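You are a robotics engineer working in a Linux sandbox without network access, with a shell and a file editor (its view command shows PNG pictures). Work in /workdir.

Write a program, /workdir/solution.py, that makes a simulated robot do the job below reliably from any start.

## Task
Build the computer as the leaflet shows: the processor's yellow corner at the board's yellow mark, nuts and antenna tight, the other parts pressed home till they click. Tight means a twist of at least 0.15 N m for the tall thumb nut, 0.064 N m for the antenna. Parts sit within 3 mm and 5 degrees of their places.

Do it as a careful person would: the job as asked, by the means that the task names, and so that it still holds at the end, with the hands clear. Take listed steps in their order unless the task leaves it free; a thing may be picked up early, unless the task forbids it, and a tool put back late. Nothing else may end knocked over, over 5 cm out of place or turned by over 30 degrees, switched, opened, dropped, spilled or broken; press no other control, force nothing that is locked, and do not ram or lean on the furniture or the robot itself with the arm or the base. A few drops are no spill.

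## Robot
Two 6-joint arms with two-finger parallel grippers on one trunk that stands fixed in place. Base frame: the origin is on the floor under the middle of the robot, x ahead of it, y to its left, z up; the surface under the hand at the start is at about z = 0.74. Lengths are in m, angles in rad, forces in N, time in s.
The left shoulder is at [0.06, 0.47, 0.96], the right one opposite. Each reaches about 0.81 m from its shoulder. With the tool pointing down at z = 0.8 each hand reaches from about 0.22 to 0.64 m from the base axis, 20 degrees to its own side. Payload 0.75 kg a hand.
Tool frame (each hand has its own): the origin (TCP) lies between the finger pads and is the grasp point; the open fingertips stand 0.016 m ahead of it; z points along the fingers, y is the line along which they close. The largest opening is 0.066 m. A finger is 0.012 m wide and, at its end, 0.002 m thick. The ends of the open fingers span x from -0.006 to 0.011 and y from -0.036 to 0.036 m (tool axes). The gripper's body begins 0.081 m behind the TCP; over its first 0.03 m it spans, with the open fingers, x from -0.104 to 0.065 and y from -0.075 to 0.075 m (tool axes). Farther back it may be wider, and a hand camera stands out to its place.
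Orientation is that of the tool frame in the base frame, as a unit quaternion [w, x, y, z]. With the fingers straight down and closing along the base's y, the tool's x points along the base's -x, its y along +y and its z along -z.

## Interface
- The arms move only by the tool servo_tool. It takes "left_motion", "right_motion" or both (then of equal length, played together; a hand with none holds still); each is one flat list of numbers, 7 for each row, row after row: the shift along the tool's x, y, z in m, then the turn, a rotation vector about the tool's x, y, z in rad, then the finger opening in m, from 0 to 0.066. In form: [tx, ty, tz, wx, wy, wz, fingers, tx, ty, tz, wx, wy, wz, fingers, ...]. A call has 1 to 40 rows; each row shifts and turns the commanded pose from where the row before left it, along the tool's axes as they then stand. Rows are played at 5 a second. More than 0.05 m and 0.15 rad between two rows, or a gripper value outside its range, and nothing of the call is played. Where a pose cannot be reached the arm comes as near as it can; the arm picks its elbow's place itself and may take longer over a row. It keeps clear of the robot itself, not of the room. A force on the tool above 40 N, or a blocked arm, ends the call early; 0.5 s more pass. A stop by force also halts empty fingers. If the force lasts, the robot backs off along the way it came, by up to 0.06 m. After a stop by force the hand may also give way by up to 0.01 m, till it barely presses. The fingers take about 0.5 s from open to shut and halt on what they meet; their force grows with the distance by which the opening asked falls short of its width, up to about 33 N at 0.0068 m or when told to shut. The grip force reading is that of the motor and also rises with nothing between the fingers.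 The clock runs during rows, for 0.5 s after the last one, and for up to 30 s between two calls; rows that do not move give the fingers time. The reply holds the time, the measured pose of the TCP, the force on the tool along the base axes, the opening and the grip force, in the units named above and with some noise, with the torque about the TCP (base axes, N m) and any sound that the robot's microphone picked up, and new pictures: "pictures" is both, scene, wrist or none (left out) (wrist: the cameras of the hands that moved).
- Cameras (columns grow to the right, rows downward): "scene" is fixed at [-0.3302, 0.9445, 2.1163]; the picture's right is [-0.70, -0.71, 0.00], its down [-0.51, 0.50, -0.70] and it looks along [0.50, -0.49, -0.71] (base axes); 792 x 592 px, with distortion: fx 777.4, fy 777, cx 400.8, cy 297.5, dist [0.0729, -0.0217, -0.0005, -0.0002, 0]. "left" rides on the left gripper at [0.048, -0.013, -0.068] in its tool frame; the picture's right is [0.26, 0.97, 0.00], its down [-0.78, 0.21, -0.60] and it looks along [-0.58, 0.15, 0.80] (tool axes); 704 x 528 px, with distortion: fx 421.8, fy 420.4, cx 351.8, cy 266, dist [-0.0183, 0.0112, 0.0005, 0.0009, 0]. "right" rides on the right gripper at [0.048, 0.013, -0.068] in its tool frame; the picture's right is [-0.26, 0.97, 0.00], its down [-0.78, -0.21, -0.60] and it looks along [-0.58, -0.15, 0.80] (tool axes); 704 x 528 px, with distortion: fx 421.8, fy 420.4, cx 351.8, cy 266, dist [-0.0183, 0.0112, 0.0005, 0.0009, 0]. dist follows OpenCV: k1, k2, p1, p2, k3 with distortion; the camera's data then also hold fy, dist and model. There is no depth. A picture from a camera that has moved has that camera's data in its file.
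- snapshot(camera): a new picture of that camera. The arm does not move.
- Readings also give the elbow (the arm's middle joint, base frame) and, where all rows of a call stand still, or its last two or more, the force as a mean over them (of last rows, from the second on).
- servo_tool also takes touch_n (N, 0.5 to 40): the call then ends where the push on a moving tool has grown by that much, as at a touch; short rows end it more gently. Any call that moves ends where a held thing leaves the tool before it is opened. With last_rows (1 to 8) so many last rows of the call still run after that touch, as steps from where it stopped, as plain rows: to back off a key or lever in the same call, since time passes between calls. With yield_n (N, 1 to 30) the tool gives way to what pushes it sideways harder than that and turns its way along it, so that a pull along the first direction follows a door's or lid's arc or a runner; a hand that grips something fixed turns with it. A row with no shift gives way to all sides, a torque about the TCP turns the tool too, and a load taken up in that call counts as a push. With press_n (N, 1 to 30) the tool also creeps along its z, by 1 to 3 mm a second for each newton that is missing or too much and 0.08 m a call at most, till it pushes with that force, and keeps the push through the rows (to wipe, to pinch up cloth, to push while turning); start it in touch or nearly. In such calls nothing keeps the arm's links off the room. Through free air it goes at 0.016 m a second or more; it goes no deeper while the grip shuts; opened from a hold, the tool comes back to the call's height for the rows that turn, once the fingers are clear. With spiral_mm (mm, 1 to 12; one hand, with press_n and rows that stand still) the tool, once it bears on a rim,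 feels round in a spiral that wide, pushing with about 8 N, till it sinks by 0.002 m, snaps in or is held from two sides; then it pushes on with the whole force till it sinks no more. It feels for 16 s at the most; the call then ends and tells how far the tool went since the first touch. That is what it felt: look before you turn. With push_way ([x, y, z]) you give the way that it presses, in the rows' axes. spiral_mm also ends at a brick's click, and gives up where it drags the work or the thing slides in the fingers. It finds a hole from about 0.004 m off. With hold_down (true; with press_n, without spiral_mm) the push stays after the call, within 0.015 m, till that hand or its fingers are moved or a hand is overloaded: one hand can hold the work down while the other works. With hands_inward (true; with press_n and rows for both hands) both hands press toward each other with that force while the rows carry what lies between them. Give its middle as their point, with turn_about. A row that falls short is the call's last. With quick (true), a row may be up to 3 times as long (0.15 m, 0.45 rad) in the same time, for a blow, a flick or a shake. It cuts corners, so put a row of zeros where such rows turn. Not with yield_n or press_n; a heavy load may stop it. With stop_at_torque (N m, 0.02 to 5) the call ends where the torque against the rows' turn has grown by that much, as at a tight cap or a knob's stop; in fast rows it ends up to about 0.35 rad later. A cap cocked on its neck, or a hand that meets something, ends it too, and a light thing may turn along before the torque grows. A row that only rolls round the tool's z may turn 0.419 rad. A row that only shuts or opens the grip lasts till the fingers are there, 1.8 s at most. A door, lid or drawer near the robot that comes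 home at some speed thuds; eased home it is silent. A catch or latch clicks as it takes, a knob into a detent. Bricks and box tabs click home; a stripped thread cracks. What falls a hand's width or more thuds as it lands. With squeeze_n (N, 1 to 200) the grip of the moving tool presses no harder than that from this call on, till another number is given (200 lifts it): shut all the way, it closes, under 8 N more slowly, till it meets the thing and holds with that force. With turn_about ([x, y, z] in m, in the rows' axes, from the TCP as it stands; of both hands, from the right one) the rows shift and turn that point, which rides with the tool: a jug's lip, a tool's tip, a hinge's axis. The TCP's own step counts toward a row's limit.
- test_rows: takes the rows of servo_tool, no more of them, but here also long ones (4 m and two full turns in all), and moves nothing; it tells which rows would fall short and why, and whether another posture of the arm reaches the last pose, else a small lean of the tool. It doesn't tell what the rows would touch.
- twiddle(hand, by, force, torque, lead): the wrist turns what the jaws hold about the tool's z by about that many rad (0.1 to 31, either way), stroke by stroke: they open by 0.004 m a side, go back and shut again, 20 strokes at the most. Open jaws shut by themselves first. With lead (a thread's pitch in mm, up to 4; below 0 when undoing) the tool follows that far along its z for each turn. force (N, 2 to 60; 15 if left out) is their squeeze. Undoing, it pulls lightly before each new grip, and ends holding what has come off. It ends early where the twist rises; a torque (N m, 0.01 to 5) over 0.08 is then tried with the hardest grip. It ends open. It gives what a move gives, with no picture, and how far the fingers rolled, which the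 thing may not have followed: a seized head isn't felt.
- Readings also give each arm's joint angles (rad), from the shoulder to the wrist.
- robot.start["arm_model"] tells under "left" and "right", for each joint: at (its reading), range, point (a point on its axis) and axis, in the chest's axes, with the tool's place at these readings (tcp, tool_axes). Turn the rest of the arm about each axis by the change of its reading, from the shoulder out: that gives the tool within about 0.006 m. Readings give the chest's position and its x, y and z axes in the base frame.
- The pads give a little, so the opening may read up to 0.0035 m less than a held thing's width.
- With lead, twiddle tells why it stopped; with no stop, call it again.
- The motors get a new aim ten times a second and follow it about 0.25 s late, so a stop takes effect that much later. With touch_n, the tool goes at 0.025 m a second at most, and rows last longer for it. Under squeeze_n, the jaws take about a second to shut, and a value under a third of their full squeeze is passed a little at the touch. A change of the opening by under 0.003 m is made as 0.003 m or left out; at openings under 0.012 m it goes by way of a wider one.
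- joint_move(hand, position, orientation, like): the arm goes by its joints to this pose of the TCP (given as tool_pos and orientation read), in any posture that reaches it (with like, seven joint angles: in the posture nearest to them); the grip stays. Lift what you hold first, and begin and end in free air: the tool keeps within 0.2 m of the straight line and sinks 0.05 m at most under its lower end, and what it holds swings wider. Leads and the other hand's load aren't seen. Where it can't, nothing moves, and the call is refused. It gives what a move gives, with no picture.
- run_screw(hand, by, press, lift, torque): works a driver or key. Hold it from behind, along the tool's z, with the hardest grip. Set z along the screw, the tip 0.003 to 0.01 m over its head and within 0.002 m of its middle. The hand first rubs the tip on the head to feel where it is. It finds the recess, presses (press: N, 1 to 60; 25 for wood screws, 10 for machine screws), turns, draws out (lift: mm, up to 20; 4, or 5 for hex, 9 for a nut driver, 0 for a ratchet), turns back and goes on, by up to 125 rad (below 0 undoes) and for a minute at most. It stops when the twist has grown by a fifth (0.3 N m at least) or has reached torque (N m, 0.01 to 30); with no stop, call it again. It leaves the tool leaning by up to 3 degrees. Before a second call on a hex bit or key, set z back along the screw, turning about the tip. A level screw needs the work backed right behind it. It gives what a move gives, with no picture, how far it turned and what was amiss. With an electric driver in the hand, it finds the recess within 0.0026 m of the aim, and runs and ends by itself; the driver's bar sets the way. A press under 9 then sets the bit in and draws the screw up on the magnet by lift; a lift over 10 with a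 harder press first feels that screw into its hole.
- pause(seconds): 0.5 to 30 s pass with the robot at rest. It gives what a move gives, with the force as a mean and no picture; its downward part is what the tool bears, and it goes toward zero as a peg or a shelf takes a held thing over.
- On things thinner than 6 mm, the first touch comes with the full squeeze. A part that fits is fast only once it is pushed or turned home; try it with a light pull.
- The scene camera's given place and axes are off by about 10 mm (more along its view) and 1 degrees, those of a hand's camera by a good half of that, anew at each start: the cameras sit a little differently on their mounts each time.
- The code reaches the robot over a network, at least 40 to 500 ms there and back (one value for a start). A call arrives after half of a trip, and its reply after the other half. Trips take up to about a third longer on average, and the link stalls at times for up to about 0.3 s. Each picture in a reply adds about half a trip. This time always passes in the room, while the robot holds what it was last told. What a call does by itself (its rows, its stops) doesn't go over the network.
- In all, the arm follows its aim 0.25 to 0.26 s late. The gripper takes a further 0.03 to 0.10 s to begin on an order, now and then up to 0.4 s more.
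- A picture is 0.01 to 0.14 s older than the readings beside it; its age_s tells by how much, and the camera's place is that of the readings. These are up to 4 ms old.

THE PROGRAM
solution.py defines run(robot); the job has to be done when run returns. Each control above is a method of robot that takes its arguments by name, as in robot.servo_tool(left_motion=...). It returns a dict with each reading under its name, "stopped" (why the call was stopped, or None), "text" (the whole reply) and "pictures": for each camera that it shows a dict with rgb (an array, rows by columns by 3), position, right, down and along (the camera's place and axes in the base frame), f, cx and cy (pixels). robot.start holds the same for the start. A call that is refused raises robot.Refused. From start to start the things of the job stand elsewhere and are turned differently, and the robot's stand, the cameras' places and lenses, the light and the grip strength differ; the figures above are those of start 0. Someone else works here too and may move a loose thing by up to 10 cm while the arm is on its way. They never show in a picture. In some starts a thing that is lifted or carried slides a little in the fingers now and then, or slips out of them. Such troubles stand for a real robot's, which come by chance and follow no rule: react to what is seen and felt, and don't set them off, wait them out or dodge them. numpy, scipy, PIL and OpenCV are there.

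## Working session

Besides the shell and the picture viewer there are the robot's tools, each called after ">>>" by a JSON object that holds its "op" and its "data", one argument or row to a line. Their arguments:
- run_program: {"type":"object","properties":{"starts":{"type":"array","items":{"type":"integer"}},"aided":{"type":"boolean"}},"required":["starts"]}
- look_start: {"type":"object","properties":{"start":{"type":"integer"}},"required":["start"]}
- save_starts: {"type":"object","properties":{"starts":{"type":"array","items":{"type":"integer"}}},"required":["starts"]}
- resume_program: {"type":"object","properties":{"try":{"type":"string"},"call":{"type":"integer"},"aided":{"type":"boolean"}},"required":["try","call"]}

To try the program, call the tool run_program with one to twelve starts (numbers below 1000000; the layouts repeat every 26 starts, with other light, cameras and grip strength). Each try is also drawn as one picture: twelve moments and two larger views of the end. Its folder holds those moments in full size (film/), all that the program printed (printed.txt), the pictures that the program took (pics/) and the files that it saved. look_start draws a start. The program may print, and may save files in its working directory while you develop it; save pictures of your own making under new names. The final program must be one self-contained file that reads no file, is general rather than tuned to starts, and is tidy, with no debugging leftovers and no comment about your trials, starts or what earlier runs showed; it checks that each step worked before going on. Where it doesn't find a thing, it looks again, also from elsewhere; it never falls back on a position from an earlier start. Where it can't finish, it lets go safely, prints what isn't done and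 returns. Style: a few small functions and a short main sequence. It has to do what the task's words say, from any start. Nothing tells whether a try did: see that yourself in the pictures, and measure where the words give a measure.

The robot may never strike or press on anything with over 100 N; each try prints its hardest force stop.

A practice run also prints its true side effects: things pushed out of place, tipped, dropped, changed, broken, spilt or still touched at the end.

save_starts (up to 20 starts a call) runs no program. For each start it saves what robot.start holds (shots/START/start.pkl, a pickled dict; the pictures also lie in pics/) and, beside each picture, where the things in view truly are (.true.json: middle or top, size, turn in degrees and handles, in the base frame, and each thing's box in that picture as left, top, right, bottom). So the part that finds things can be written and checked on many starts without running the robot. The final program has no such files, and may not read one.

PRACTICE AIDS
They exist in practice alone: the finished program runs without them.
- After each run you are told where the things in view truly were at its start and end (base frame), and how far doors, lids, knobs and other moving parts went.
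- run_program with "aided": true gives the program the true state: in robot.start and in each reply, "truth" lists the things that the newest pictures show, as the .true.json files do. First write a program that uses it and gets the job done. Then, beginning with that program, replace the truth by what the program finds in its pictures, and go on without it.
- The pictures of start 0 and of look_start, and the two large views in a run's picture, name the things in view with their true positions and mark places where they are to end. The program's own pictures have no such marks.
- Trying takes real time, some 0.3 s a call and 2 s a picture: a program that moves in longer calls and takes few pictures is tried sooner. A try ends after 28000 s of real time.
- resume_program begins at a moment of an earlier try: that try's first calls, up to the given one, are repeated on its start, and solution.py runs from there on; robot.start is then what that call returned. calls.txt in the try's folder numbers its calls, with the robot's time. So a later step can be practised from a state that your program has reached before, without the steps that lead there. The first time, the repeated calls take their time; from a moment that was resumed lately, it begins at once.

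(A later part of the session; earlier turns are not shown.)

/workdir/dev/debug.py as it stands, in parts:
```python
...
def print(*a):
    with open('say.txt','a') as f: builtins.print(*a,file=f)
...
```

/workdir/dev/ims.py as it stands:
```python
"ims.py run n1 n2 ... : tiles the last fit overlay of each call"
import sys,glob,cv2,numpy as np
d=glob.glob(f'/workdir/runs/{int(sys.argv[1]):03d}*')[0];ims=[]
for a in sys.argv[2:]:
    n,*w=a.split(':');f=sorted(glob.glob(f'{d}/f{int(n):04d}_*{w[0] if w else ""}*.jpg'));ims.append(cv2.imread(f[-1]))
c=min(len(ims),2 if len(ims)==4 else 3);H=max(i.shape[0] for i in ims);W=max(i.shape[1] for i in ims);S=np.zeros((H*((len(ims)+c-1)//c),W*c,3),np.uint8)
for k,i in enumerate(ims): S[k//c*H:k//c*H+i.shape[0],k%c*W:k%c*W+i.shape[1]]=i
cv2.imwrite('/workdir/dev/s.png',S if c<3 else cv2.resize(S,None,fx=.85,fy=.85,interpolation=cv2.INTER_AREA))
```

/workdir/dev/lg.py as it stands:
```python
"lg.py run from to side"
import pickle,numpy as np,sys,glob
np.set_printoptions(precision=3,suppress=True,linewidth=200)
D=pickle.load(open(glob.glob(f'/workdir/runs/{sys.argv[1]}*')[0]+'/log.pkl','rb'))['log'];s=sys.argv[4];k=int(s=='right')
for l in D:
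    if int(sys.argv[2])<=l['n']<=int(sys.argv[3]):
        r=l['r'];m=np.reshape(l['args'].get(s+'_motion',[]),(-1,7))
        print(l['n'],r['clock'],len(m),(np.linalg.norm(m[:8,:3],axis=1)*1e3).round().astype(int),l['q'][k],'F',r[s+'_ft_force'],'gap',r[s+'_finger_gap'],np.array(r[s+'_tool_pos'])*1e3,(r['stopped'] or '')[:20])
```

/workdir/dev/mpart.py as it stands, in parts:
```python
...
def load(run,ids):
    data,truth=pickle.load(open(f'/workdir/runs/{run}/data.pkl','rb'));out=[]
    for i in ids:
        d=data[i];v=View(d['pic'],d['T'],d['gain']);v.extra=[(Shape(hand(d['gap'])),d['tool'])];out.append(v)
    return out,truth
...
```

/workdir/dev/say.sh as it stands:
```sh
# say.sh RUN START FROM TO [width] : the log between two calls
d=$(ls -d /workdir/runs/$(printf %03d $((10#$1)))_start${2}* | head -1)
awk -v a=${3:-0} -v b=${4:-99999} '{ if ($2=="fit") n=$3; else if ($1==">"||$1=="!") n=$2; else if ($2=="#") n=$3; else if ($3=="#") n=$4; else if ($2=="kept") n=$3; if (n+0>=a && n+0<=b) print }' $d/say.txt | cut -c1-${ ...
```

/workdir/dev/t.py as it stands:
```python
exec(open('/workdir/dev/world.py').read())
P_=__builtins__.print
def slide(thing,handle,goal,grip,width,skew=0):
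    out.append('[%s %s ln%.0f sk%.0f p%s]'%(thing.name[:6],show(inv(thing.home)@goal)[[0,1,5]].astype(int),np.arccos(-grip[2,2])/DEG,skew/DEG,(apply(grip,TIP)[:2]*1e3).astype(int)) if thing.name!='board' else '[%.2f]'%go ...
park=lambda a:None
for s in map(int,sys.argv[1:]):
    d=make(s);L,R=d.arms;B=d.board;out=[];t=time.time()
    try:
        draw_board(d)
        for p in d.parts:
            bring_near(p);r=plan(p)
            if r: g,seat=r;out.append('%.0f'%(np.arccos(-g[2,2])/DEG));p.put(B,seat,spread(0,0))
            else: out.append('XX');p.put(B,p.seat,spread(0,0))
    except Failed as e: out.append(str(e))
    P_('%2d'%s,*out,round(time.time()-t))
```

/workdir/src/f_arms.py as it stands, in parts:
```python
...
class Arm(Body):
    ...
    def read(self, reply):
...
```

```bash
cd /workdir && sed -i "s#glob.glob(f'/workdir/runs/{sys.argv\[1\]}\*')#glob.glob('/workdir/runs/%03d_start%s'%(int(sys.argv[1].split(':')[0]),(sys.argv[1]+':*').split(':')[1]))#" dev/lg.py && python3 - <<'E'
s=open('/workdir/dev/ims.py').read()
s=s.replace("glob.glob(f'/workdir/runs/{int(sys.argv[1]):03d}*')","glob.glob('/workdir/runs/%03d_start%s'%(int(sys.argv[1].split(':')[0]),(sys.argv[1]+':*').split(':')[1]))").replace('fx=.85,fy=.85','fx=.66,fy=.66')
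open('/workdir/dev/ims.py','w').write(s)
E
python3 dev/lg.py 34:27 358 376 left | cut -c1-200; python3 - <<'E'
import pickle
D=pickle.load(open('/workdir/runs/034_start27/log.pkl','rb'))['log']
for l in D:
    if l['n'] in (366,367,368,369): print(l['n'],{k:v for k,v in l['args'].items() if 'motion' not in k},l['r']['stopped'],l['r']['left_torque'],l['r']['left_finger_force'])
E
python3 dev/ims.py 34:49 197 199 208 307
```

```text
358 682.9 3 [1 0 0] [-0.807  0.522  1.669 -0.016  0.949 -2.686] F [-2.6, 3.4, -0.7] gap 0.0304 [366.4 146.1 816.6] 
359 684.2 3 [1 0 0] [-0.807  0.522  1.666 -0.012  0.957 -2.683] F [-2.3, 1.3, -0.3] gap 0.0304 [366.5 147.  817.3] 
360 685.8 3 [0 0 0] [-0.807  0.522  1.666 -0.014  0.957 -2.688] F [2.3, -1.5, 1.3] gap 0.0194 [366.3 146.7 817.3] 
361 691.9 15 [0 0 0 0 0 0 0 0] [-0.809  0.524  1.666 -0.012  0.956  2.69 ] F [-2.2, 2.0, -0.8] gap 0.0194 [366.  146.5 816.4] 
362 693.4 4 [0 0 0 0] [-0.809  0.524  1.665 -0.012  0.956  2.69 ] F [-2.3, 0.4, 0.7] gap 0.0194 [366.  146.5 816.4] 
363 694.9 3 [0 0 0] [-0.809  0.524  1.666 -0.012  0.954  2.69 ] F [2.9, -2.5, 0.1] gap 0.0304 [366.3 146.3 816.4] 
364 698.6 15 [0 0 0 0 0 0 0 0] [-0.809  0.523  1.663 -0.01   0.956 -2.695] F [-4.3, 5.6, -1.4] gap 0.0304 [366.9 145.9 817.3] 
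365 700.1 3 [0 0 0] [-0.809  0.523  1.663 -0.012  0.956 -2.695] F [0.5, -1.6, 0.6] gap 0.0196 [366.6 145.6 817.3] 
366 702.5 15 [0 0 0 0 0 0 0 0] [-0.822  0.523  1.669 -0.024  0.972 -0.88 ] F [-3.6, 3.6, 0.1] gap 0.0 [357.2 144.1 816.1] stopped in row 6 (le
367 704.0 4 [0 0 0 0] [-0.822  0.523  1.668 -0.024  0.973 -0.883] F [-3.9, 2.3, -0.3] gap 0.0 [357.3 144.1 816.2] 
368 705.9 3 [0 0 0] [-0.822  0.524  1.667 -0.024  0.976 -0.883] F [-1.9, 1.6, -0.8] gap 0.031 [357.2 144.3 816.3] 
369 707.9 6 [0 0 0 0 0 0] [-0.833  0.523  1.664 -0.037  0.959 -2.672] F [3.2, -11.9, -2.4] gap 0.031 [355.4 136.3 817.2] 
370 709.2 3 [14  0  0] [-0.829  0.523  1.664 -0.031  0.958 -2.676] F [1.3, -19.4, 0.3] gap 0.0299 [357.5 138.1 817.4] 
371 710.5 3 [11  0  0] [-0.78   0.523  1.668  0.016  0.966 -2.676] F [0.7, -0.8, -0.2] gap 0.031 [376.7 160.7 816.4] 
372 711.8 3 [17  0  0] [-0.802  0.523  1.668 -0.01   0.948 -2.656] F [3.1, -3.7, 1.3] gap 0.031 [368.7 148.3 816.1] 
373 713.0 3 [2 0 0] [-0.806  0.522  1.669 -0.01   0.951 -2.663] F [0.0, 0.7, -1.9] gap 0.0311 [367.1 147.7 816.3] 
374 714.5 3 [0 0 0] [-0.805  0.522  1.665 -0.01   0.955 -2.67 ] F [0.0, 0.9, -0.4] gap 0.0 [367.8 147.4 817.2] 
375 716.0 4 [0 0 0 0] [-0.805  0.523  1.665 -0.01   0.957 -2.67 ] F [0.0, 0.7, -0.6] gap 0.0 [367.5 147.6 817.2] 
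376 717.6 3 [0 0 0] [-0.806  0.523  1.665 -0.01   0.958 -2.677] F [-0.3, 0.6, -0.5] gap 0.014 [367.4 147.6 817.2] 
366 {'stop_at_torque': 0.105} stopped in row 6 (left hand): the torque grew by the amount asked; the commanded pose is now the measured one [-0.15, -0.22, -0.04] 23.4
367 {} None [-0.18, -0.23, -0.08] 23.0
368 {} None [-0.19, -0.2, -0.03] 0.1
369 {} None [0.16, 0.2, -0.36] 0.0Traceback (most recent call last):
  File "/workdir/dev/ims.py", line 5, in <module>
    n,*w=a.split(':');f=sorted(glob.glob(f'{d}/f{int(n):04d}_*{w[0] if w else ""}*.jpg'));ims.append(cv2.imread(f[-1]))
                                                                                                                ~^^^^
IndexError: list index out of range
```

```bash
cd /workdir && ls runs/034_start49/f0{19,20,21,30}*; python3 dev/lg.py 34:49 196 208 left | cut -c1-200
```

```text
runs/034_start49/f0190_199_board.jpg
runs/034_start49/f0190_200_cooler.jpg
runs/034_start49/f0194_201_board.jpg
runs/034_start49/f0194_202_cooler.jpg
runs/034_start49/f0195_203_board.jpg
runs/034_start49/f0195_204_cooler.jpg
runs/034_start49/f0199_205_thumb_nut.jpg
runs/034_start49/f0201_206_thumb_nut.jpg
runs/034_start49/f0209_207_board.jpg
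runs/034_start49/f0209_208_thumb_nut.jpg
runs/034_start49/f0210_209_board.jpg
runs/034_start49/f0210_210_thumb_nut.jpg
runs/034_start49/f0212_211_board.jpg
runs/034_start49/f0212_212_thumb_nut.jpg
runs/034_start49/f0213_213_board.jpg
runs/034_start49/f0213_214_thumb_nut.jpg
runs/034_start49/f0218_215_board.jpg
runs/034_start49/f0218_216_thumb_nut.jpg
runs/034_start49/f0219_217_board.jpg
runs/034_start49/f0219_218_thumb_nut.jpg
runs/034_start49/f0305_223_board.jpg
runs/034_start49/f0305_224_thumb_nut.jpg
runs/034_start49/f0307_225_thumb_nut.jpg
runs/034_start49/f0307_226_thumb_nut.jpg
196 430.3 0 [] [-1.025  0.667  1.367  0.356  0.946 -1.223] F [2.2, -2.7, -5.7] gap 0.066 [387.5  40.3 836.5] 
197 431.9 0 [] [-1.025  0.666  1.367  0.356  0.946 -1.223] F [2.1, -2.1, -4.6] gap 0.066 [387.5  40.2 837.1] 
198 437.6 18 [32 32 38 37 36 36 35 35] [-0.056  0.553  1.582 -0.211  0.913  1.105] F [0.3, -0.6, 3.8] gap 0.066 [539.8 410.  827.6] 
199 438.6 1 [0] [-0.056  0.554  1.582 -0.211  0.913  1.105] F [0.4, 0.2, 4.7] gap 0.066 [539.7 410.  827.3] 
200 440.2 2 [11 11] [-0.056  0.59   1.597 -0.195  0.859  1.11 ] F [0.9, 0.0, 3.9] gap 0.039 [539.6 413.8 806.5] 
201 441.3 1 [0] [-0.056  0.59   1.598 -0.195  0.859  1.11 ] F [0.5, 0.3, 3.7] gap 0.039 [539.2 414.1 805.9] 
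202 443.3 4 [5 5 5 5] [-0.055  0.624  1.614 -0.209  0.802  1.114] F [3.4, -0.4, 4.0] gap 0.039 [539.4 413.9 786.8] 
203 444.9 3 [1 0 0] [-0.054  0.625  1.617 -0.208  0.796  1.124] F [2.0, 0.5, 4.2] gap 0.039 [539.  414.5 785.5] 
204 446.6 3 [0 0 0] [-0.055  0.626  1.618 -0.208  0.794  1.119] F [0.2, 0.4, 6.2] gap 0.0193 [539.  414.4 785.2] 
205 447.9 2 [0 0] [-0.055  0.626  1.618 -0.208  0.794  1.119] F [0.6, 0.6, 6.9] gap 0.0193 [539.  414.4 785.2] 
206 451.0 11 [7 7 7 4 4 4 4 4] [-0.056  0.553  1.612 -0.19   0.885  1.093] F [-0.1, -0.3, -7.8] gap 0.0193 [534.4 414.1 819.6] 
207 455.0 15 [20 20 33 34 34 35 35 36] [-0.829  0.756  1.118 -0.026  1.092  0.208] F [-9.4, 11.9, 0.3] gap 0.0193 [442.1  46.8 851.2] 
208 459.5 0 [] [-0.829  0.757  1.117 -0.026  1.091  0.208] F [-6.9, 6.6, 1.0] gap 0.0193 [442.1  46.  851.3] 
```

```bash
cd /workdir && python3 dev/ims.py 34:49 199 201 307 159 2>&1 | tail -1; ls runs/034_start49/f01[56]* | head -5;  bash dev/say.sh 34 41 880 935 | grep "move\|slid\|plan"; bash dev/say.sh 34 36 1090 1200 | grep -v " fit " | head -40 | cut -c1-150
```

```text
IndexError: list index out of range
runs/034_start49/f0154_173_cooler.jpg
runs/034_start49/f0154_174_cooler.jpg
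runs/034_start49/f0156_175_cooler.jpg
   . move card rack 3.1581 [ -0.   -8.6  51.   31.3 -31.3  86. ] -25.0 [-21.8 -28.7   0.    0.    0.  -42. ]
   . slid card rack [-2.   2.3 -1.4 -0.1  0.1  3.7] from home [-21.8 -25.7  -1.4  -0.    0.2 -38.3]
   . plan [-12.5 -12.4  69.1  42.9 -42.9  82.4] 0.0 [ 0.03  1.03  1.02  1.15  0.82 -1.67] [ 1.    0.63  1.78  1.84  0.5  -2.24]
  ! 1090 servo_tool {} None ["left hand out of reach, approached as far as the arm can: row 1 (row 1: the arm would meet the robot's body; short by 0.
drag # 1090 p [249.2 108.7 795.4] lag [ 1083.  1841.  -590.  1193. -1376.  -846.] F [-0.1  2.5  2.5] gap 65.9
  ! 1091 servo_tool {} None ["left hand out of reach, approached as far as the arm can: row 1 (row 1: the arm would meet the robot's body; short by 0.
drag # 1091 p [249.2 108.8 795.4] lag [ 1147.  1947.  -623.  1264. -1459.  -896.] F [-0.7  2.3  2.4] gap 65.9
  ! 1092 servo_tool {} None ["left hand out of reach, approached as far as the arm can: row 1 (row 1: the arm would meet the robot's body; short by 0.
drag # 1092 p [249.2 108.8 795.3] lag [ 1212.  2052.  -655.  1335. -1543.  -946.] F [-0.7  1.5  2.4] gap 65.9
  ! 1093 servo_tool {} None ["left hand out of reach, approached as far as the arm can: row 1 (row 1: the arm would meet the robot's body; short by 0.
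drag # 1093 p [249.2 108.9 795.3] lag [ 1276.  2157.  -688.  1407. -1627.  -997.] F [-0.6  2.9  2.5] gap 65.9
  ! 1094 servo_tool {} None ["left hand out of reach, approached as far as the arm can: row 1 (row 1: the arm would meet the robot's body; short by 0.
drag # 1094 p [249.2 108.9 795.2] lag [ 1340.  2262.  -720.  1478. -1711. -1047.] F [0.4 1.2 1.7] gap 65.9
  ! 1095 servo_tool {} None ["left hand out of reach, approached as far as the arm can: row 1 (row 1: the arm would meet the robot's body; short by 0.
drag # 1095 p [249.3 108.9 795. ] lag [ 1405.  2366.  -752.  1549. -1795. -1098.] F [-0.8  1.4  2. ] gap 65.9
  ! 1096 servo_tool {} None ["left hand out of reach, approached as far as the arm can: row 1 (row 1: the arm would meet the robot's body; short by 0.
drag # 1096 p [249.3 108.9 795. ] lag [ 1469.  2470.  -784.  1620. -1879. -1148.] F [-0.7  1.5  3.1] gap 65.9
  ! 1097 servo_tool {} None ["left hand out of reach, approached as far as the arm can: row 1 (row 1: the arm would meet the robot's body; short by 0.
drag # 1097 p [249.3 109.  795. ] lag [ 1533.  2574.  -816.  1692. -1963. -1199.] F [-0.3  1.8  2.8] gap 65.9
  ! 1098 servo_tool {} None ["left hand out of reach, approached as far as the arm can: row 1 (row 1: the arm would meet the robot's body; short by 0.
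drag # 1098 p [249.3 109.  794.9] lag [ 1598.  2678.  -848.  1763. -2047. -1249.] F [-2.3  2.1  1.4] gap 65.9
  ! 1102 servo_tool {} None ["left hand out of reach, approached as far as the arm can: row 27 (row 27: the arm would meet the robot's body; short by 
  ! 1103 servo_tool {} None ["left hand out of reach, approached as far as the arm can: row 10 (row 10: the arm would meet the robot's body; short by 
  ! 1104 servo_tool {} None ["left hand out of reach, approached as far as the arm can: row 2 (row 2: the arm would meet the robot's body; short by 0.
  ! 1105 servo_tool {} None ["left hand out of reach, approached as far as the arm can: row 5 (row 5: the arm would meet the robot's body; short by 0.
  ! 1106 servo_tool {} None ["left hand out of reach, approached as far as the arm can: row 14 (row 14: the arm would meet the robot's body; short by 
  ! 1107 servo_tool {} None ["left hand out of reach, approached as far as the arm can: row 31 (row 31: the arm would meet the robot's body; short by 
  ! 1108 servo_tool {} None ["left hand out of reach, approached as far as the arm can: row 17 (row 17: the arm would meet the robot's body; short by 
  ! 1109 servo_tool {} None ["left hand out of reach, approached as far as the arm can: row 6 (row 6: the arm would meet the robot's body; short by 0.
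  ! 1111 servo_tool {} None ["left hand out of reach, approached as far as the arm can: row 1 (row 1: the arm would meet the robot's body; short by 0.
   . left travel [0.3  0.46 1.02] spare 0.007 1
   . move holder 0.097 [ 0.   3.6 22.6  0.  -0.  90. ] 0.0 [0. 0. 0. 0. 0. 0.]
   . right travel [ 0.309 -0.119  0.802] spare 0.007 1
   . at grip [ 0.1 -0.1  0.3  0.   0.1  0.1]
shut # 1127 p [ 309.9 -118.8  763.3] lag [ -0. -24.  -0.  -1.  -0.  10.] F [-1.8 -0.9 -1.1] gap 35.2
drag # 1128 p [314.4 -89.4 778.2] lag [ 3. 13. -7. -2.  8. 12.] F [ -5.9 -10.    1.9] gap 35.2
drag # 1129 p [315.8 -66.1 771.5] lag [ 6. 30. -5.  6.  4.  8.] F [ -6.3 -15.   12.6] gap 35.2
drag # 1130 p [316.1 -60.1 770.4] lag [15. 43.  1. 10. -9. 16.] F [ -5.8 -17.8  22.3] gap 35.2
1134 mishap I have lost the holder
== kept 1134 mishap  t 2040.1
   . right travel [ 0.265 -0.157  1.01 ] spare 0.007 1
   . recognise holder [(np.float64(0.56), 0.75, array([ 0.318, -0.062]), -15), (np.float64(0.57), 0.75, array([ 0.318, -0.062]), 165), (np.float64(0.5
   . right travel [ 0.3  -0.46  1.02] spare 0.007 1
```

```bash
cd /workdir && cat dev/t3.sh; bash dev/t3.sh 2>&1 | cut -c1-260; python3 dev/ims.py 34:49 199 201 307 156
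```

```text
cd /workdir; python3 dev/t.py 0 1 2 3 4 5 6 7 8 9 10 11 12 > /tmp/a.txt 2>&1 & python3 dev/t.py 13 14 15 16 17 18 19 20 21 22 23 24 25 > /tmp/b.txt 2>&1; wait; cat /tmp/a.txt /tmp/b.txt | sed 's/  */ /g;s/\[holder[^p]*p[^]]*\]\]//'
 0 [0.45] 30 40 15 0 15 15 0 20 0 25 15 0 10 0 [card r [-19 -1 -24] ln35 sk-10 p[0 0]] 45 [card r [ 0 0 -12] ln30 sk0 p[ 0 -43]] 35 3
 1 [0.44] 25 20 10 5 15 5 0 5 0 30 25 5 10 0 [card r [-20 -1 -12] ln30 sk-10 p[0 0]] 45 35 3
 2  [0.45] 20 35 15 10 40 15 0 20 0 20 15 0 10 0 [card r [-19 -3 -18] ln30 sk-10 p[ 0 -43]] 40 30 3
 3  [0.40] 15 [cooler [-33 22 24] ln50 sk16 p[ 0 21]] 40 15 5 25 20 5 25 5 5 0 5 0 5 [card r [-19 4 -24] ln20 sk-10 p[0 0]] 30 [card r [ 0 0 -6] ln20 sk0 p[0 0]] 20 4
 4 [0.45] 40 25 15 5 15 10 0 20 0 20 15 5 10 0 45 30 3
 5 [0.40] 20 20 10 0 25 15 0 20 0 5 0 5 0 0 [card r [-18 8 -42] ln15 sk-10 p[0 0]] 30 [card r [-18 8 0] ln10 sk0 p[0 0]] 10 4
 6 [0.40] 25 15 15 0 10 20 5 25 0 5 5 5 0 0 [card r [-20 -1 -12] ln20 sk-10 p[0 0]] 30 15 3
 7 [0.45] 35 30 15 0 35 10 5 15 5 20 15 0 0 0 [card r [-53 27 -30] ln10 sk10 p[0 0]] 35 [card r [-17 9 -18] ln15 sk0 p[0 0]] 30 4
 8  [0.44] 40 25 5 5 15 10 10 15 10 30 20 5 15 5 [card r [-19 5 -42] ln40 sk-25 p[0 0]] 45 [card r [-19 5 -24] ln30 sk0 p[ 0 -43]] 35 4
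 9 [0.45] 40 55 15 0 20 15 5 20 5 25 15 5 10 0 [card r [-19 2 -30] ln35 sk-16 p[0 0]] 40 [card r [-19 2 -12] ln25 sk0 p[ 0 -43]] 30 4
10  [0.45] 25 10 10 0 15 10 5 15 5 35 25 5 10 0 [card r [-20 1 -12] ln20 sk0 p[0 0]] 45 35 4
11  [0.40] 15 15 15 0 25 20 0 20 0 5 0 0 5 0 [card r [-20 0 -18] ln25 sk-10 p[0 0]] 30 20 3
12 [0.44] 15 [cooler [-32 22 -18] ln50 sk-10 p[-21 0]] 35 15 5 25 15 5 20 5 20 15 5 5 0 [card r [ 0 0 -12] ln25 sk-10 p[ 0 -43]] 45 30 4
13  [0.40] 30 35 15 10 40 15 0 20 0 10 5 0 0 0 [card r [-19 -1 -24] ln35 sk-10 p[0 0]] 35 [card r [ 0 0 -12] ln25 sk0 p[ 0 -43]] 25 3
14  [0.40] 20 35 10 0 15 15 0 20 0 5 0 0 0 5 [card r [-18 6 -42] ln25 sk-16 p[0 0]] 35 [card r [-18 6 -6] ln20 sk0 p[0 0]] 15 4
15 [0.40] 25 25 15 5 45 15 5 25 5 15 15 5 0 0 [card r [ -2 -29 -48] ln40 sk-25 p[0 0]] 60 [card r [-22 -28 -24] ln30 sk0 p[ 0 -43]] 30 4
16 [0.44] 50 25 0 5 25 5 0 5 0 35 25 5 15 0 [card r [-20 0 -12] ln30 sk-10 p[0 0]] 45 35 3
17  [0.45] 10 50 15 10 20 20 10 25 5 20 15 0 15 0 [card r [-20 0 -18] ln25 sk-10 p[0 0]] 35 30 3
18  [0.45] 25 30 15 10 30 15 0 15 0 20 15 5 5 0 [card r [-19 -2 -18] ln30 sk-10 p[ 0 -43]] 45 30 3
19 [0.45] 10 20 10 0 15 10 5 10 5 30 25 5 15 0 [card r [-20 1 -18] ln25 sk-10 p[0 0]] 45 35 3
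20  [0.45] 20 45 15 10 40 15 0 20 0 20 15 5 5 0 [card r [-20 0 -18] ln25 sk-10 p[0 0]] 35 30 3
21 [0.45] 25 25 10 0 15 15 0 20 0 20 15 0 5 0 [card r [ 0 0 -30] ln30 sk-10 p[ 0 -43]] 45 [card r [ 0 0 -12] ln30 sk0 p[ 0 -43]] 30 3
22  [0.44] 30 20 10 5 45 10 5 10 5 35 25 5 15 0 [card r [-19 -5 -6] ln30 sk-10 p[ 0 -43]] 50 35 3
23  [0.40] 20 20 20 5 40 20 0 20 0 10 5 5 0 5 [card r [-40 0 -36] ln45 sk-25 p[0 0]] 55 [card r [-40 0 -18] ln30 sk0 p[ 0 -43]] 30 4
24  [0.44] 20 [cooler [-33 22 -18] ln45 sk-10 p[-21 0]] 35 10 5 30 5 0 10 0 35 25 10 20 5 [card r [-20 0 -12] ln20 sk0 p[0 0]] 45 35 4
25  [0.44] 40 30 10 5 25 5 0 5 0 30 20 5 15 0 [card r [-19 6 -36] ln35 sk-16 p[0 0]] 45 [card r [-19 6 -12] ln30 sk0 p[0 0]] 35 4
```

View /workdir/dev/s.png

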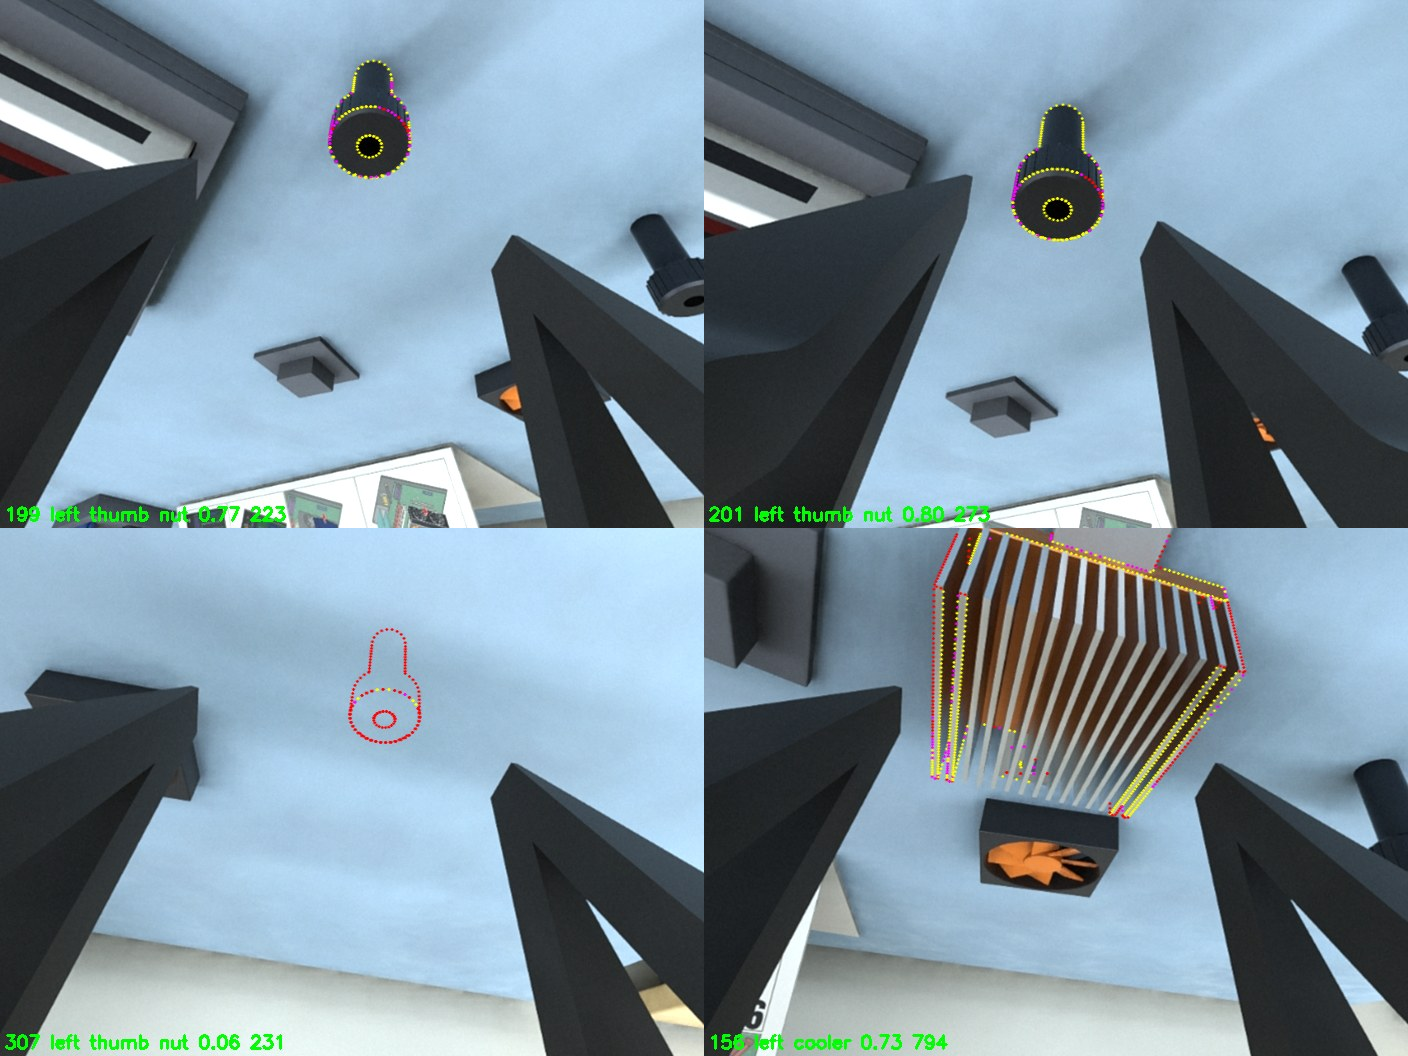

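```bash
cd /workdir && ls runs/034_start49/pics | grep png | tail -12 | tr '\n' ' '; python3 dev/lg.py 34:49 303 312 left | cut -c1-200; bash dev/say.sh 34 49 307 333 | grep recog | cut -c1-170; python3 - <<'E'
import cv2,glob,numpy as np
f=sorted(glob.glob('/workdir/runs/034_start49/pics/*left.png'));f=[x for x in f if int(x.split('/')[-1][:3])>307]
cv2.imwrite('/workdir/dev/s.png',np.hstack([cv2.imread(x) for x in f[:2]]))
E
```

```text
263_left.png 352_left.png 354_left.png 362_left.png 364_left.png 366_left.png 369_left.png 371_left.png 373_left.png 375_left.png 377_left.png 380_left.png 303 658.9 3 [0 0 0] [-0.848  0.943  0.863 -0.014  1.326 -1.957] F [-6.9, 7.9, -0.2] gap 0.0328 [435.8  39.6 818.3] 
304 660.6 4 [13 13 11 11] [-0.848  0.911  0.824 -0.012  1.403 -1.962] F [-0.3, -0.3, -5.5] gap 0.0328 [435.5  40.8 848.1] 
305 661.9 1 [0] [-0.848  0.91   0.822 -0.012  1.406 -1.962] F [0.0, -0.3, -5.6] gap 0.0328 [435.3  40.7 849.1] 
306 667.3 17 [11 36 36 37 37 37 37 37] [-0.03   0.807  1.107 -0.028  0.95  -0.009] F [2.3, -0.2, 3.5] gap 0.0658 [654.8 447.6 831.5] 
307 668.4 1 [0] [-0.03   0.808  1.107 -0.028  0.951 -0.009] F [1.8, 0.4, 3.9] gap 0.0658 [654.6 447.5 831.1] 
308 670.5 4 [0 0 0 0] [-0.03   0.811  1.108 -0.028  0.951 -0.009] F [-5.3, -0.7, 2.9] gap 0.0658 [653.9 447.5 828.8] 
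309 672.0 3 [0 0 0] [-0.03   0.811  1.108 -0.028  0.95  -0.009] F [-5.5, 0.6, 2.0] gap 0.0658 [653.9 447.5 828.5] 
310 674.8 9 [7 7 7 7 7 7 7 7] [-0.031  0.772  1.036 -0.028  1.078 -0.009] F [-0.2, 0.0, -6.1] gap 0.0658 [653.6 446.8 869.9] 
311 676.5 0 [] [-0.031  0.77   1.034 -0.028  1.08  -0.009] F [1.3, 0.1, -5.1] gap 0.0658 [654.1 447.  871.5] 
312 678.0 0 [] [-0.03   0.769  1.033 -0.028  1.08  -0.009] F [2.1, 0.6, -5.2] gap 0.0658 [654.4 447.1 872.3] 
   . recognise thumb nut [(np.float64(0.3), 0.62, array([0.584, 0.452]), 0), (np.float64(0.41), 0.52, array([0.568, 0.452]), 0)]
   . recognise thumb nut [(np.float64(0.5), 0.71, array([0.58 , 0.452]), 0), (np.float64(0.43), 0.57, array([0.564, 0.456]), 0)]
   . recognise thumb nut [(np.float64(0.31), 0.51, array([0.592, 0.444]), 0)]
   . recognise thumb nut [(np.float64(0.27), 0.58, array([0.584, 0.444]), 0)]
   . recognise thumb nut [(np.float64(0.3), 0.68, array([0.576, 0.448]), 0), (np.float64(0.29), 0.57, array([0.56 , 0.448]), 0), (np.float64(0.27), 0.53, array([0.592, 0.
   . recognise thumb nut [(np.float64(0.22), 0.53, array([0.592, 0.44 ]), 0)]
   . recognise thumb nut [(np.float64(0.35), 0.65, array([0.592, 0.456]), 0), (np.float64(0.21), 0.51, array([0.576, 0.456]), 0)]
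   . recognise thumb nut [(np.float64(0.33), 0.64, array([0.584, 0.452]), 0), (np.float64(0.32), 0.53, array([0.568, 0.452]), 0)]
   . recognise thumb nut []
```

View /workdir/dev/s.png

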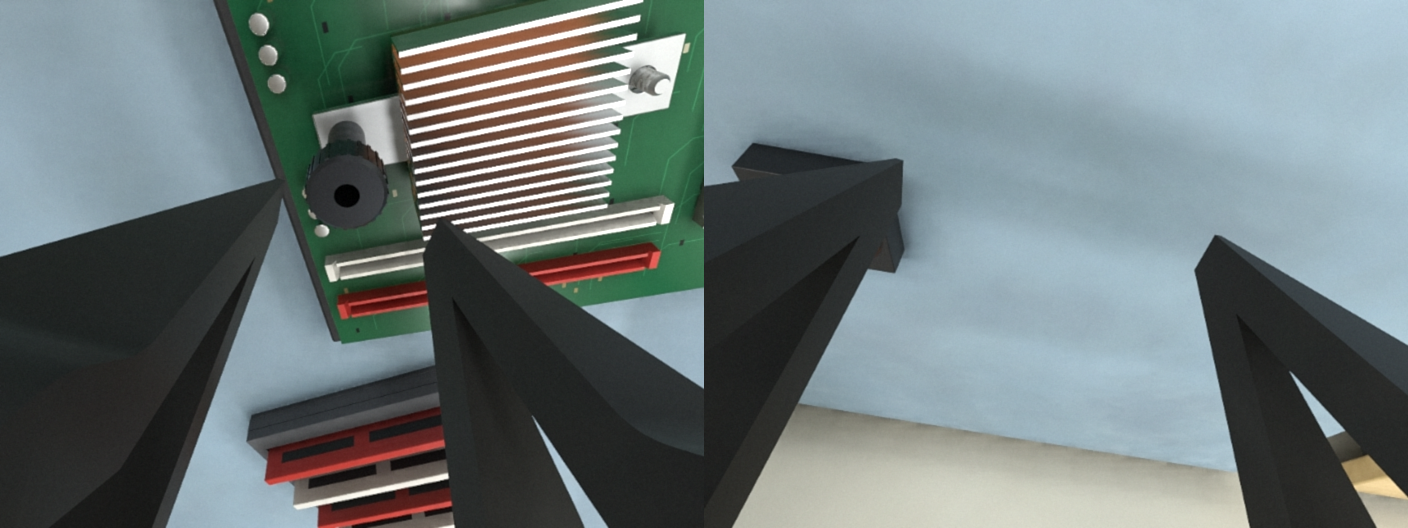

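```bash
cd /workdir && ls runs/034_start49/film | tr '\n' ' '; python3 - <<'E'
import cv2,glob,numpy as np
r='/workdir/runs/034_start49/'
f=sorted(glob.glob(r+'film/*'));a=cv2.imread(f[0]);print(a.shape)
ims=[cv2.resize(cv2.imread(x),(464,348),interpolation=cv2.INTER_AREA) for x in f[5:11]]+[cv2.resize(cv2.imread(r+'pics/%d_left.png'%n),(464,348),interpolation=cv2.INTER_AREA) for n in (362,364,369)]
cv2.imwrite('/workdir/dev/s.png',np.vstack([np.hstack(ims[k:k+3]) for k in (0,3,6)]))
E
```

```text
00_0s.png 01_30s.png 02_71s.png 03_102s.png 04_128s.png 05_185s.png 06_232s.png 07_328s.png 08_409s.png 09_506s.png 10_691s.png 11_736s.png (400, 640, 3)
```

View /workdir/dev/s.png

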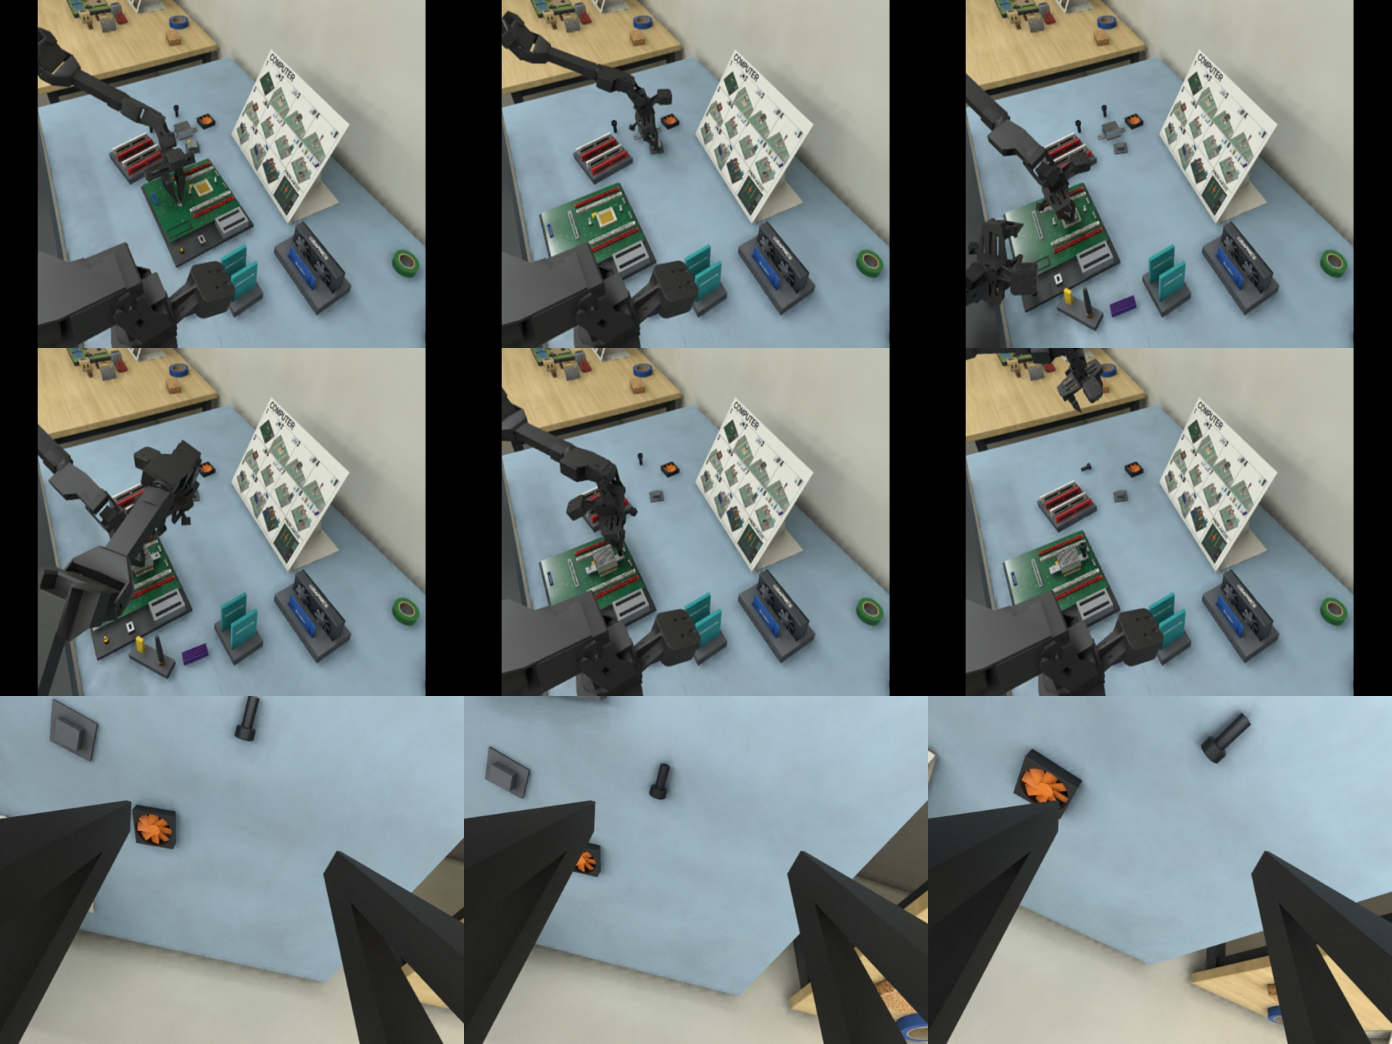

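```bash
cd /workdir && bash dev/say.sh 34 36 84 135 | grep -v "^drag\|fit .* \(board\|memory\|card\|drive\|cooler\|fan\|thumb\|heat\|holder\)" | cut -c1-150| head -40;  bash dev/say.sh 34 36 785 806 | grep -v "^drag\|fit .* \(board\|memory\|card\|drive\|cooler\|fan\|thumb\|proc\|holder\)" | cut -c1-150 | head -30; grep -h "heard" runs/034_*/say.txt | sed 's/.*\[//' | sort | uniq -c
```

```text
   . fit 84 left processor stand 0.61 303 u 1.2 [-0.2  1.1  0.2  0.  -0.   0.4]
   . fit 84 left processor stand 0.63 303 u 0.5 [-0.3  1.   0.4  0.  -0.1  0.8]
   . fit 86 left processor stand 0.52 600 u 2.7 [ 0.2  0.3 -0.6 -0.   0.  -0.1]
   . fit 86 left processor stand 0.51 600 u 2.7 [ 0.2  0.3 -0.7 -0.   0.  -0.1]
   . fit 86 left processor 0.53 543 u 0.5 [ 0.   0.  -0.2 -0.2  0.3 -0.1]
   . at grip [-0.8  0.7 -0.4 -0.1  0.4 -0.2]
narrow # 92 p [684.4 313.5 780.8] lag [-0.  5. -1. -1. -1.  0.] F [-8.4  2.4  2.8] gap 35.5
   . on ledge [-2.1 -0.6 -1.3  0.  -0.  -0.2]
shut # 95 p [684.4 311.7 780.2] lag [  1. -22.  12.  -0.  -7.   5.] F [11.3 -2.2 -0.1] gap 32.6
  ! 96 servo_tool {} stopped in row 5 (left hand): the held thing left the tool; the commanded pose is now the measured one []
96 mishap I have lost the processor
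== kept 96 mishap  t 191.8
   . left travel [0.579 0.344 1.013] spare 0.007 1
   . fit 104 left processor stand 0.86 69 u 0.6 [-0.2 -0.6 -0.3 -0.   0.  -0. ]
   . fit 104 left processor 0.93 104 u 2.1 [ 3.7  1.3 -0.   0.  -0.  16.3]
   . fit 104 left processor 0.89 104 u 5.0 [  5.9   2.6  -0.    0.   -0.  -39.6]
   . fit 104 left processor 0.37 116 u 3.0 [-18.4  15.    0.1   0.    0.   -4.5]
   . recognise processor [(np.float64(0.93), 0.62, array([0.669, 0.277]), -30), (np.float64(0.89), 0.54, array([0.669, 0.271]), 30), (np.float64(0.37)
   . fit 104 left processor 0.93 104 u 2.1 [ 3.7  1.3 -0.   0.  -0.  16.3]
   . plan [ -4.2   0.   22.5   0.  -25.    0. ] 0.0 [-0.31  0.98  1.06  0.06  0.65 -0.11] [-0.85  0.6   1.73  0.62  0.58 -1.33]
   . left travel [0.668 0.277 0.793] spare 0.0058 1
   . fit 106 left processor 0.39 202 u 2.6 [ 1.1  1.6  1.3  0.  -0.1 -0.4]
   . fit 106 left processor 0.47 158 u 0.7 [ 2.1  2.1  0.3 -0.  -0.  -2.7]
   . fit 108 left processor 0.33 434 u 2.5 [ 0.9 -0.5  0.2  0.   0.   0.4]
   . fit 108 left processor 0.33 434 u 0.2 [ 1.  -0.6  0.1  0.  -0.   0.4]
108 mishap I have lost the processor
== kept 108 mishap  t 210.9
   . left travel [0.57  0.317 1.013] spare 0.007 1
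   . fit 116 left processor stand 0.52 95 u 3.2 [-3.1  0.2 -2.1 -0.   0.3  0. ]
   . fit 116 left processor 0.92 132 u 0.8 [-0.6  2.3  0.   0.  -0.   6.2]
   . fit 116 left processor 0.81 132 u 0.8 [-2.4 -0.6  0.   0.   0.   6. ]
   . fit 116 left processor 0.83 129 u 2.6 [ 1.2 -2.2  0.   0.   0.  20.7]
   . fit 116 left processor 0.84 129 u 2.6 [ 2.2  1.2  0.  -0.   0.  20.7]
   . recognise processor [(np.float64(0.92), 0.67, array([0.669, 0.277]), -15), (np.float64(0.81), 0.64, array([0.669, 0.277]), -105), (np.float64(0.8
   . fit 116 left processor 0.92 132 u 0.8 [-0.6  2.3  0.   0.  -0.   6.2]
   . plan [ -2.6   0.   22.4   0.  -20.    0. ] 0.0 [-0.32  1.02  0.94  0.09  0.82 -0.22] [-0.82  0.62  1.67  0.44  0.64 -1.15]
   . left travel [0.666 0.28  0.794] spare 0.0055 1
   . fit 118 left processor 0.54 253 u 2.2 [ 0.7  1.1  0.9 -0.  -0.   1. ]
   . fit 118 left processor 0.52 253 u 1.2 [ 0.7  1.1  0.9 -0.  -0.1  1.2]
   . fit 120 left processor 0.43 430 u 1.7 [-0.6  0.   0.3  0.  -0.   0. ]
shut # 792 p [ 484.5 -276.9  763.3] lag [ 1.  5. -1. -6.  1. 12.] F [-4.2 -1.4  4. ] gap 21.1
  ! 793 servo_tool {} stopped in row 10 (right hand): the held thing left the tool; the commanded pose is now the measured one []
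793 mishap I have lost the heat sink
== kept 793 mishap  t 1426.8
   . right travel [ 0.388 -0.328  1.01 ] spare 0.007 1
   . fit 801 right heat sink 0.9 245 u 0.9 [-1.  -1.3 -0.   0.  -0.  -7.2]
   . fit 801 right heat sink 0.9 245 u 2.9 [-22.2   1.8  -0.    0.    0.   -7.2]
   . fit 801 right heat sink 0.9 246 u 4.7 [ 0.8 -2.4 -0.  -0.   0.  37.7]
   . fit 801 right heat sink 0.91 244 u 3.4 [ 15.7  -1.   -0.    0.   -0.  -22.2]
   . recognise heat sink [(np.float64(0.9), 0.68, array([ 0.484, -0.276]), 30), (np.float64(0.9), 0.57, array([ 0.504, -0.268]), 30), (np.float64(0.9)
   . fit 801 right heat sink 0.9 245 u 0.9 [-1.  -1.3 -0.   0.  -0.  -7.2]
   . plan [  0.5   0.   23.8   0.  -10.    0. ] 0.0 [0.43 0.62 1.72 0.01 0.64 0.04] [ 1.15  0.97  0.94 -0.15  1.18  1.2 ]
   . right travel [ 0.484 -0.277  0.804] spare 0.007 1
   . fit 803 right heat sink 0.86 900 u 1.3 [-0.1 -0.7 -0.2 -0.   0.   0. ]
   . fit 805 right heat sink 0.85 900 u 1.0 [ 0.1  0.1  0.  -0.   0.  -0.1]
   . at grip [ 0.2  0.5  1.5 -0.1  0.2 -0.1]
     20 'heard: snap']
      1 'heard: thud']
      1 -0.0006, -0.0008, -0.021]', 'heard: snap']
```

```bash
cd /workdir && cat /tmp/a.txt /tmp/b.txt | grep -o "^ *[0-9]* \[holder[^l]*" | sed 's/  */ /g' | tr '\n' ';'; python3 dev/lg.py 34:36 1066 1076 left | cut -c1-200; grep "! 107[0-9]" runs/034_start36/say.txt | head -3 | cut -c1-420; python3 - <<'E'
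import pickle,numpy as np
L=pickle.load(open('/workdir/dev/lay.pkl','rb'))
for s in range(26):
    b,h=L[s].get('board'),L[s]['holder']
    if b is None: continue
    f=lambda T:'%.0f %.0f %.0f'%(T[0,3]*1e3,T[1,3]*1e3,np.degrees(np.arctan2(T[1,0],T[0,0])))
    print(s,'B',f(b),'H',f(h),'M',f(L[s]['memory']),end=' | ')
E
```

```text
 2 [holder [ 4 -49 0] ; 3 [holder [-21 -45 0] ; 8 [holder [-24 -26 0] ;10 [holder [ 14 -58 0] ;11 [holder [ 0 -20 0] ;13 [holder [ 25 -42 0] ;14 [holder [ 20 -77 -20] ;17 [holder [-19 -46 0] ;18 [holder [ 6 -18 0] ;20 [holder [ 25 -43 -20] ;22 [holder [ 7 -29 0] ;23 [holder [-20 -66 0] ;24 [holder [-24 -31 20] ;25 [holder [ -7 -29 0] ;1066 1907.2 0 [] [-0.011  0.621  1.726 -0.677  1.707  0.99 ] F [-1.3, 0.0, 0.9] gap 0.0659 [368.4 342.6 868.3] 
1067 1914.1 28 [39 39 16 14 13 12 11 10] [-1.303  0.385  2.013  0.707  0.725 -1.824] F [-0.8, -2.9, 4.8] gap 0.0659 [248.3 108.8 816.8] 
1068 1914.9 1 [0] [-1.303  0.385  2.013  0.707  0.724 -1.824] F [-0.8, -2.5, 4.8] gap 0.0659 [248.3 109.  816.6] 
1069 1917.0 9 [6 6 6 6 5 6 6 6] [-1.301  0.431  2.017  0.735  0.682 -1.868] F [-0.5, 1.7, 3.8] gap 0.0659 [247.5 108.4 798. ] 
1070 1917.8 3 [34  0  0] [-1.301  0.434  2.017  0.733  0.682 -1.868] F [-0.6, 3.9, 1.9] gap 0.0659 [247.3 109.  796.9] 
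1071 1918.6 3 [33  0  0] [-1.3    0.434  2.017  0.734  0.682 -1.868] F [-1.7, 3.4, 3.5] gap 0.0659 [247.4 109.  796.8] 
1072 1919.5 3 [33  0  0] [-1.3    0.434  2.017  0.734  0.682 -1.868] F [-0.5, 4.3, 1.7] gap 0.0659 [247.4 109.1 796.7] 
1073 1920.3 3 [33  0  0] [-1.3    0.435  2.017  0.733  0.682 -1.868] F [-1.8, 3.7, 2.7] gap 0.0659 [247.5 109.2 796.6] 
1074 1921.2 6 [9 9 9 9 9 0] [-1.3    0.435  2.017  0.733  0.682 -1.868] F [-1.5, 3.6, 2.4] gap 0.0659 [247.5 109.2 796.5] 
1075 1922.0 6 [9 9 9 9 9 0] [-1.3    0.435  2.017  0.733  0.682 -1.868] F [-0.8, 3.1, 2.2] gap 0.0659 [247.5 109.3 796.5] 
1076 1922.8 6 [9 9 9 9 9 0] [-1.3    0.435  2.018  0.733  0.682 -1.868] F [-1.1, 3.1, 3.2] gap 0.0659 [247.5 109.4 796.4] 
  ! 1070 servo_tool {} None ["left hand out of reach, approached as far as the arm can: row 1 (row 1: the arm would meet the robot's body; short by 0.034 m and 0.017 rad)"]
  ! 1071 servo_tool {} None ["left hand out of reach, approached as far as the arm can: row 1 (row 1: the arm would meet the robot's body; short by 0.032 m and 0.017 rad)"]
  ! 1072 servo_tool {} None ["left hand out of reach, approached as far as the arm can: row 1 (row 1: the arm would meet the robot's body; short by 0.033 m and 0.017 rad)"]
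0 B 626 90 -0 H 342 -188 21 M 465 340 -9 | 1 B 576 144 -0 H 366 -181 -27 M 519 393 6 | 2 B 626 90 -0 H 324 -111 -5 M 466 345 10 | 3 B 575 40 -0 H 328 -169 25 M 411 266 10 | 4 B 576 91 -0 H 347 -162 0 M 510 331 8 | 5 B 575 43 0 H 388 -220 20 M 472 288 -6 | 6 B 575 41 -0 H 396 -220 32 M 424 294 5 | 7 B 576 90 -0 H 400 -254 -11 M 506 301 0 | 8 B 576 143 -0 H 352 -88 -14 M 362 370 12 | 9 B 625 93 0 H 360 -184 17 M 563 327 -1 | 10 B 575 140 -0 H 310 -57 -14 M 432 398 -1 | 11 B 576 40 -0 H 365 -188 0 M 450 279 -1 | 12 B 575 93 0 H 386 -214 -21 M 432 326 23 | 13 B 626 44 0 H 370 -156 -31 M 500 284 4 | 14 B 575 43 0 H 336 -126 -15 M 462 276 -12 | 15 B 626 40 -0 H 359 -210 16 M 516 265 3 | 16 B 576 143 -0 H 331 -114 -37 M 491 373 3 | 17 B 576 91 -0 H 310 -118 23 M 376 332 26 | 18 B 626 93 -0 H 358 -140 -19 M 497 324 -11 | 19 B 576 140 -0 H 344 -141 -15 M 450 351 1 | 20 B 576 90 -0 H 338 -104 -30 M 436 307 5 | 21 B 576 90 -0 H 382 -246 17 M 484 322 -9 | 22 B 575 144 -0 H 320 -87 -15 M 420 369 2 | 23 B 626 41 -0 H 334 -146 17 M 456 289 11 | 24 B 888 -556 0 H 271 -42 38 M 509 394 5 | 25 B 575 143 -0 H 303 -82 14 M 517 368 -9 | 
```

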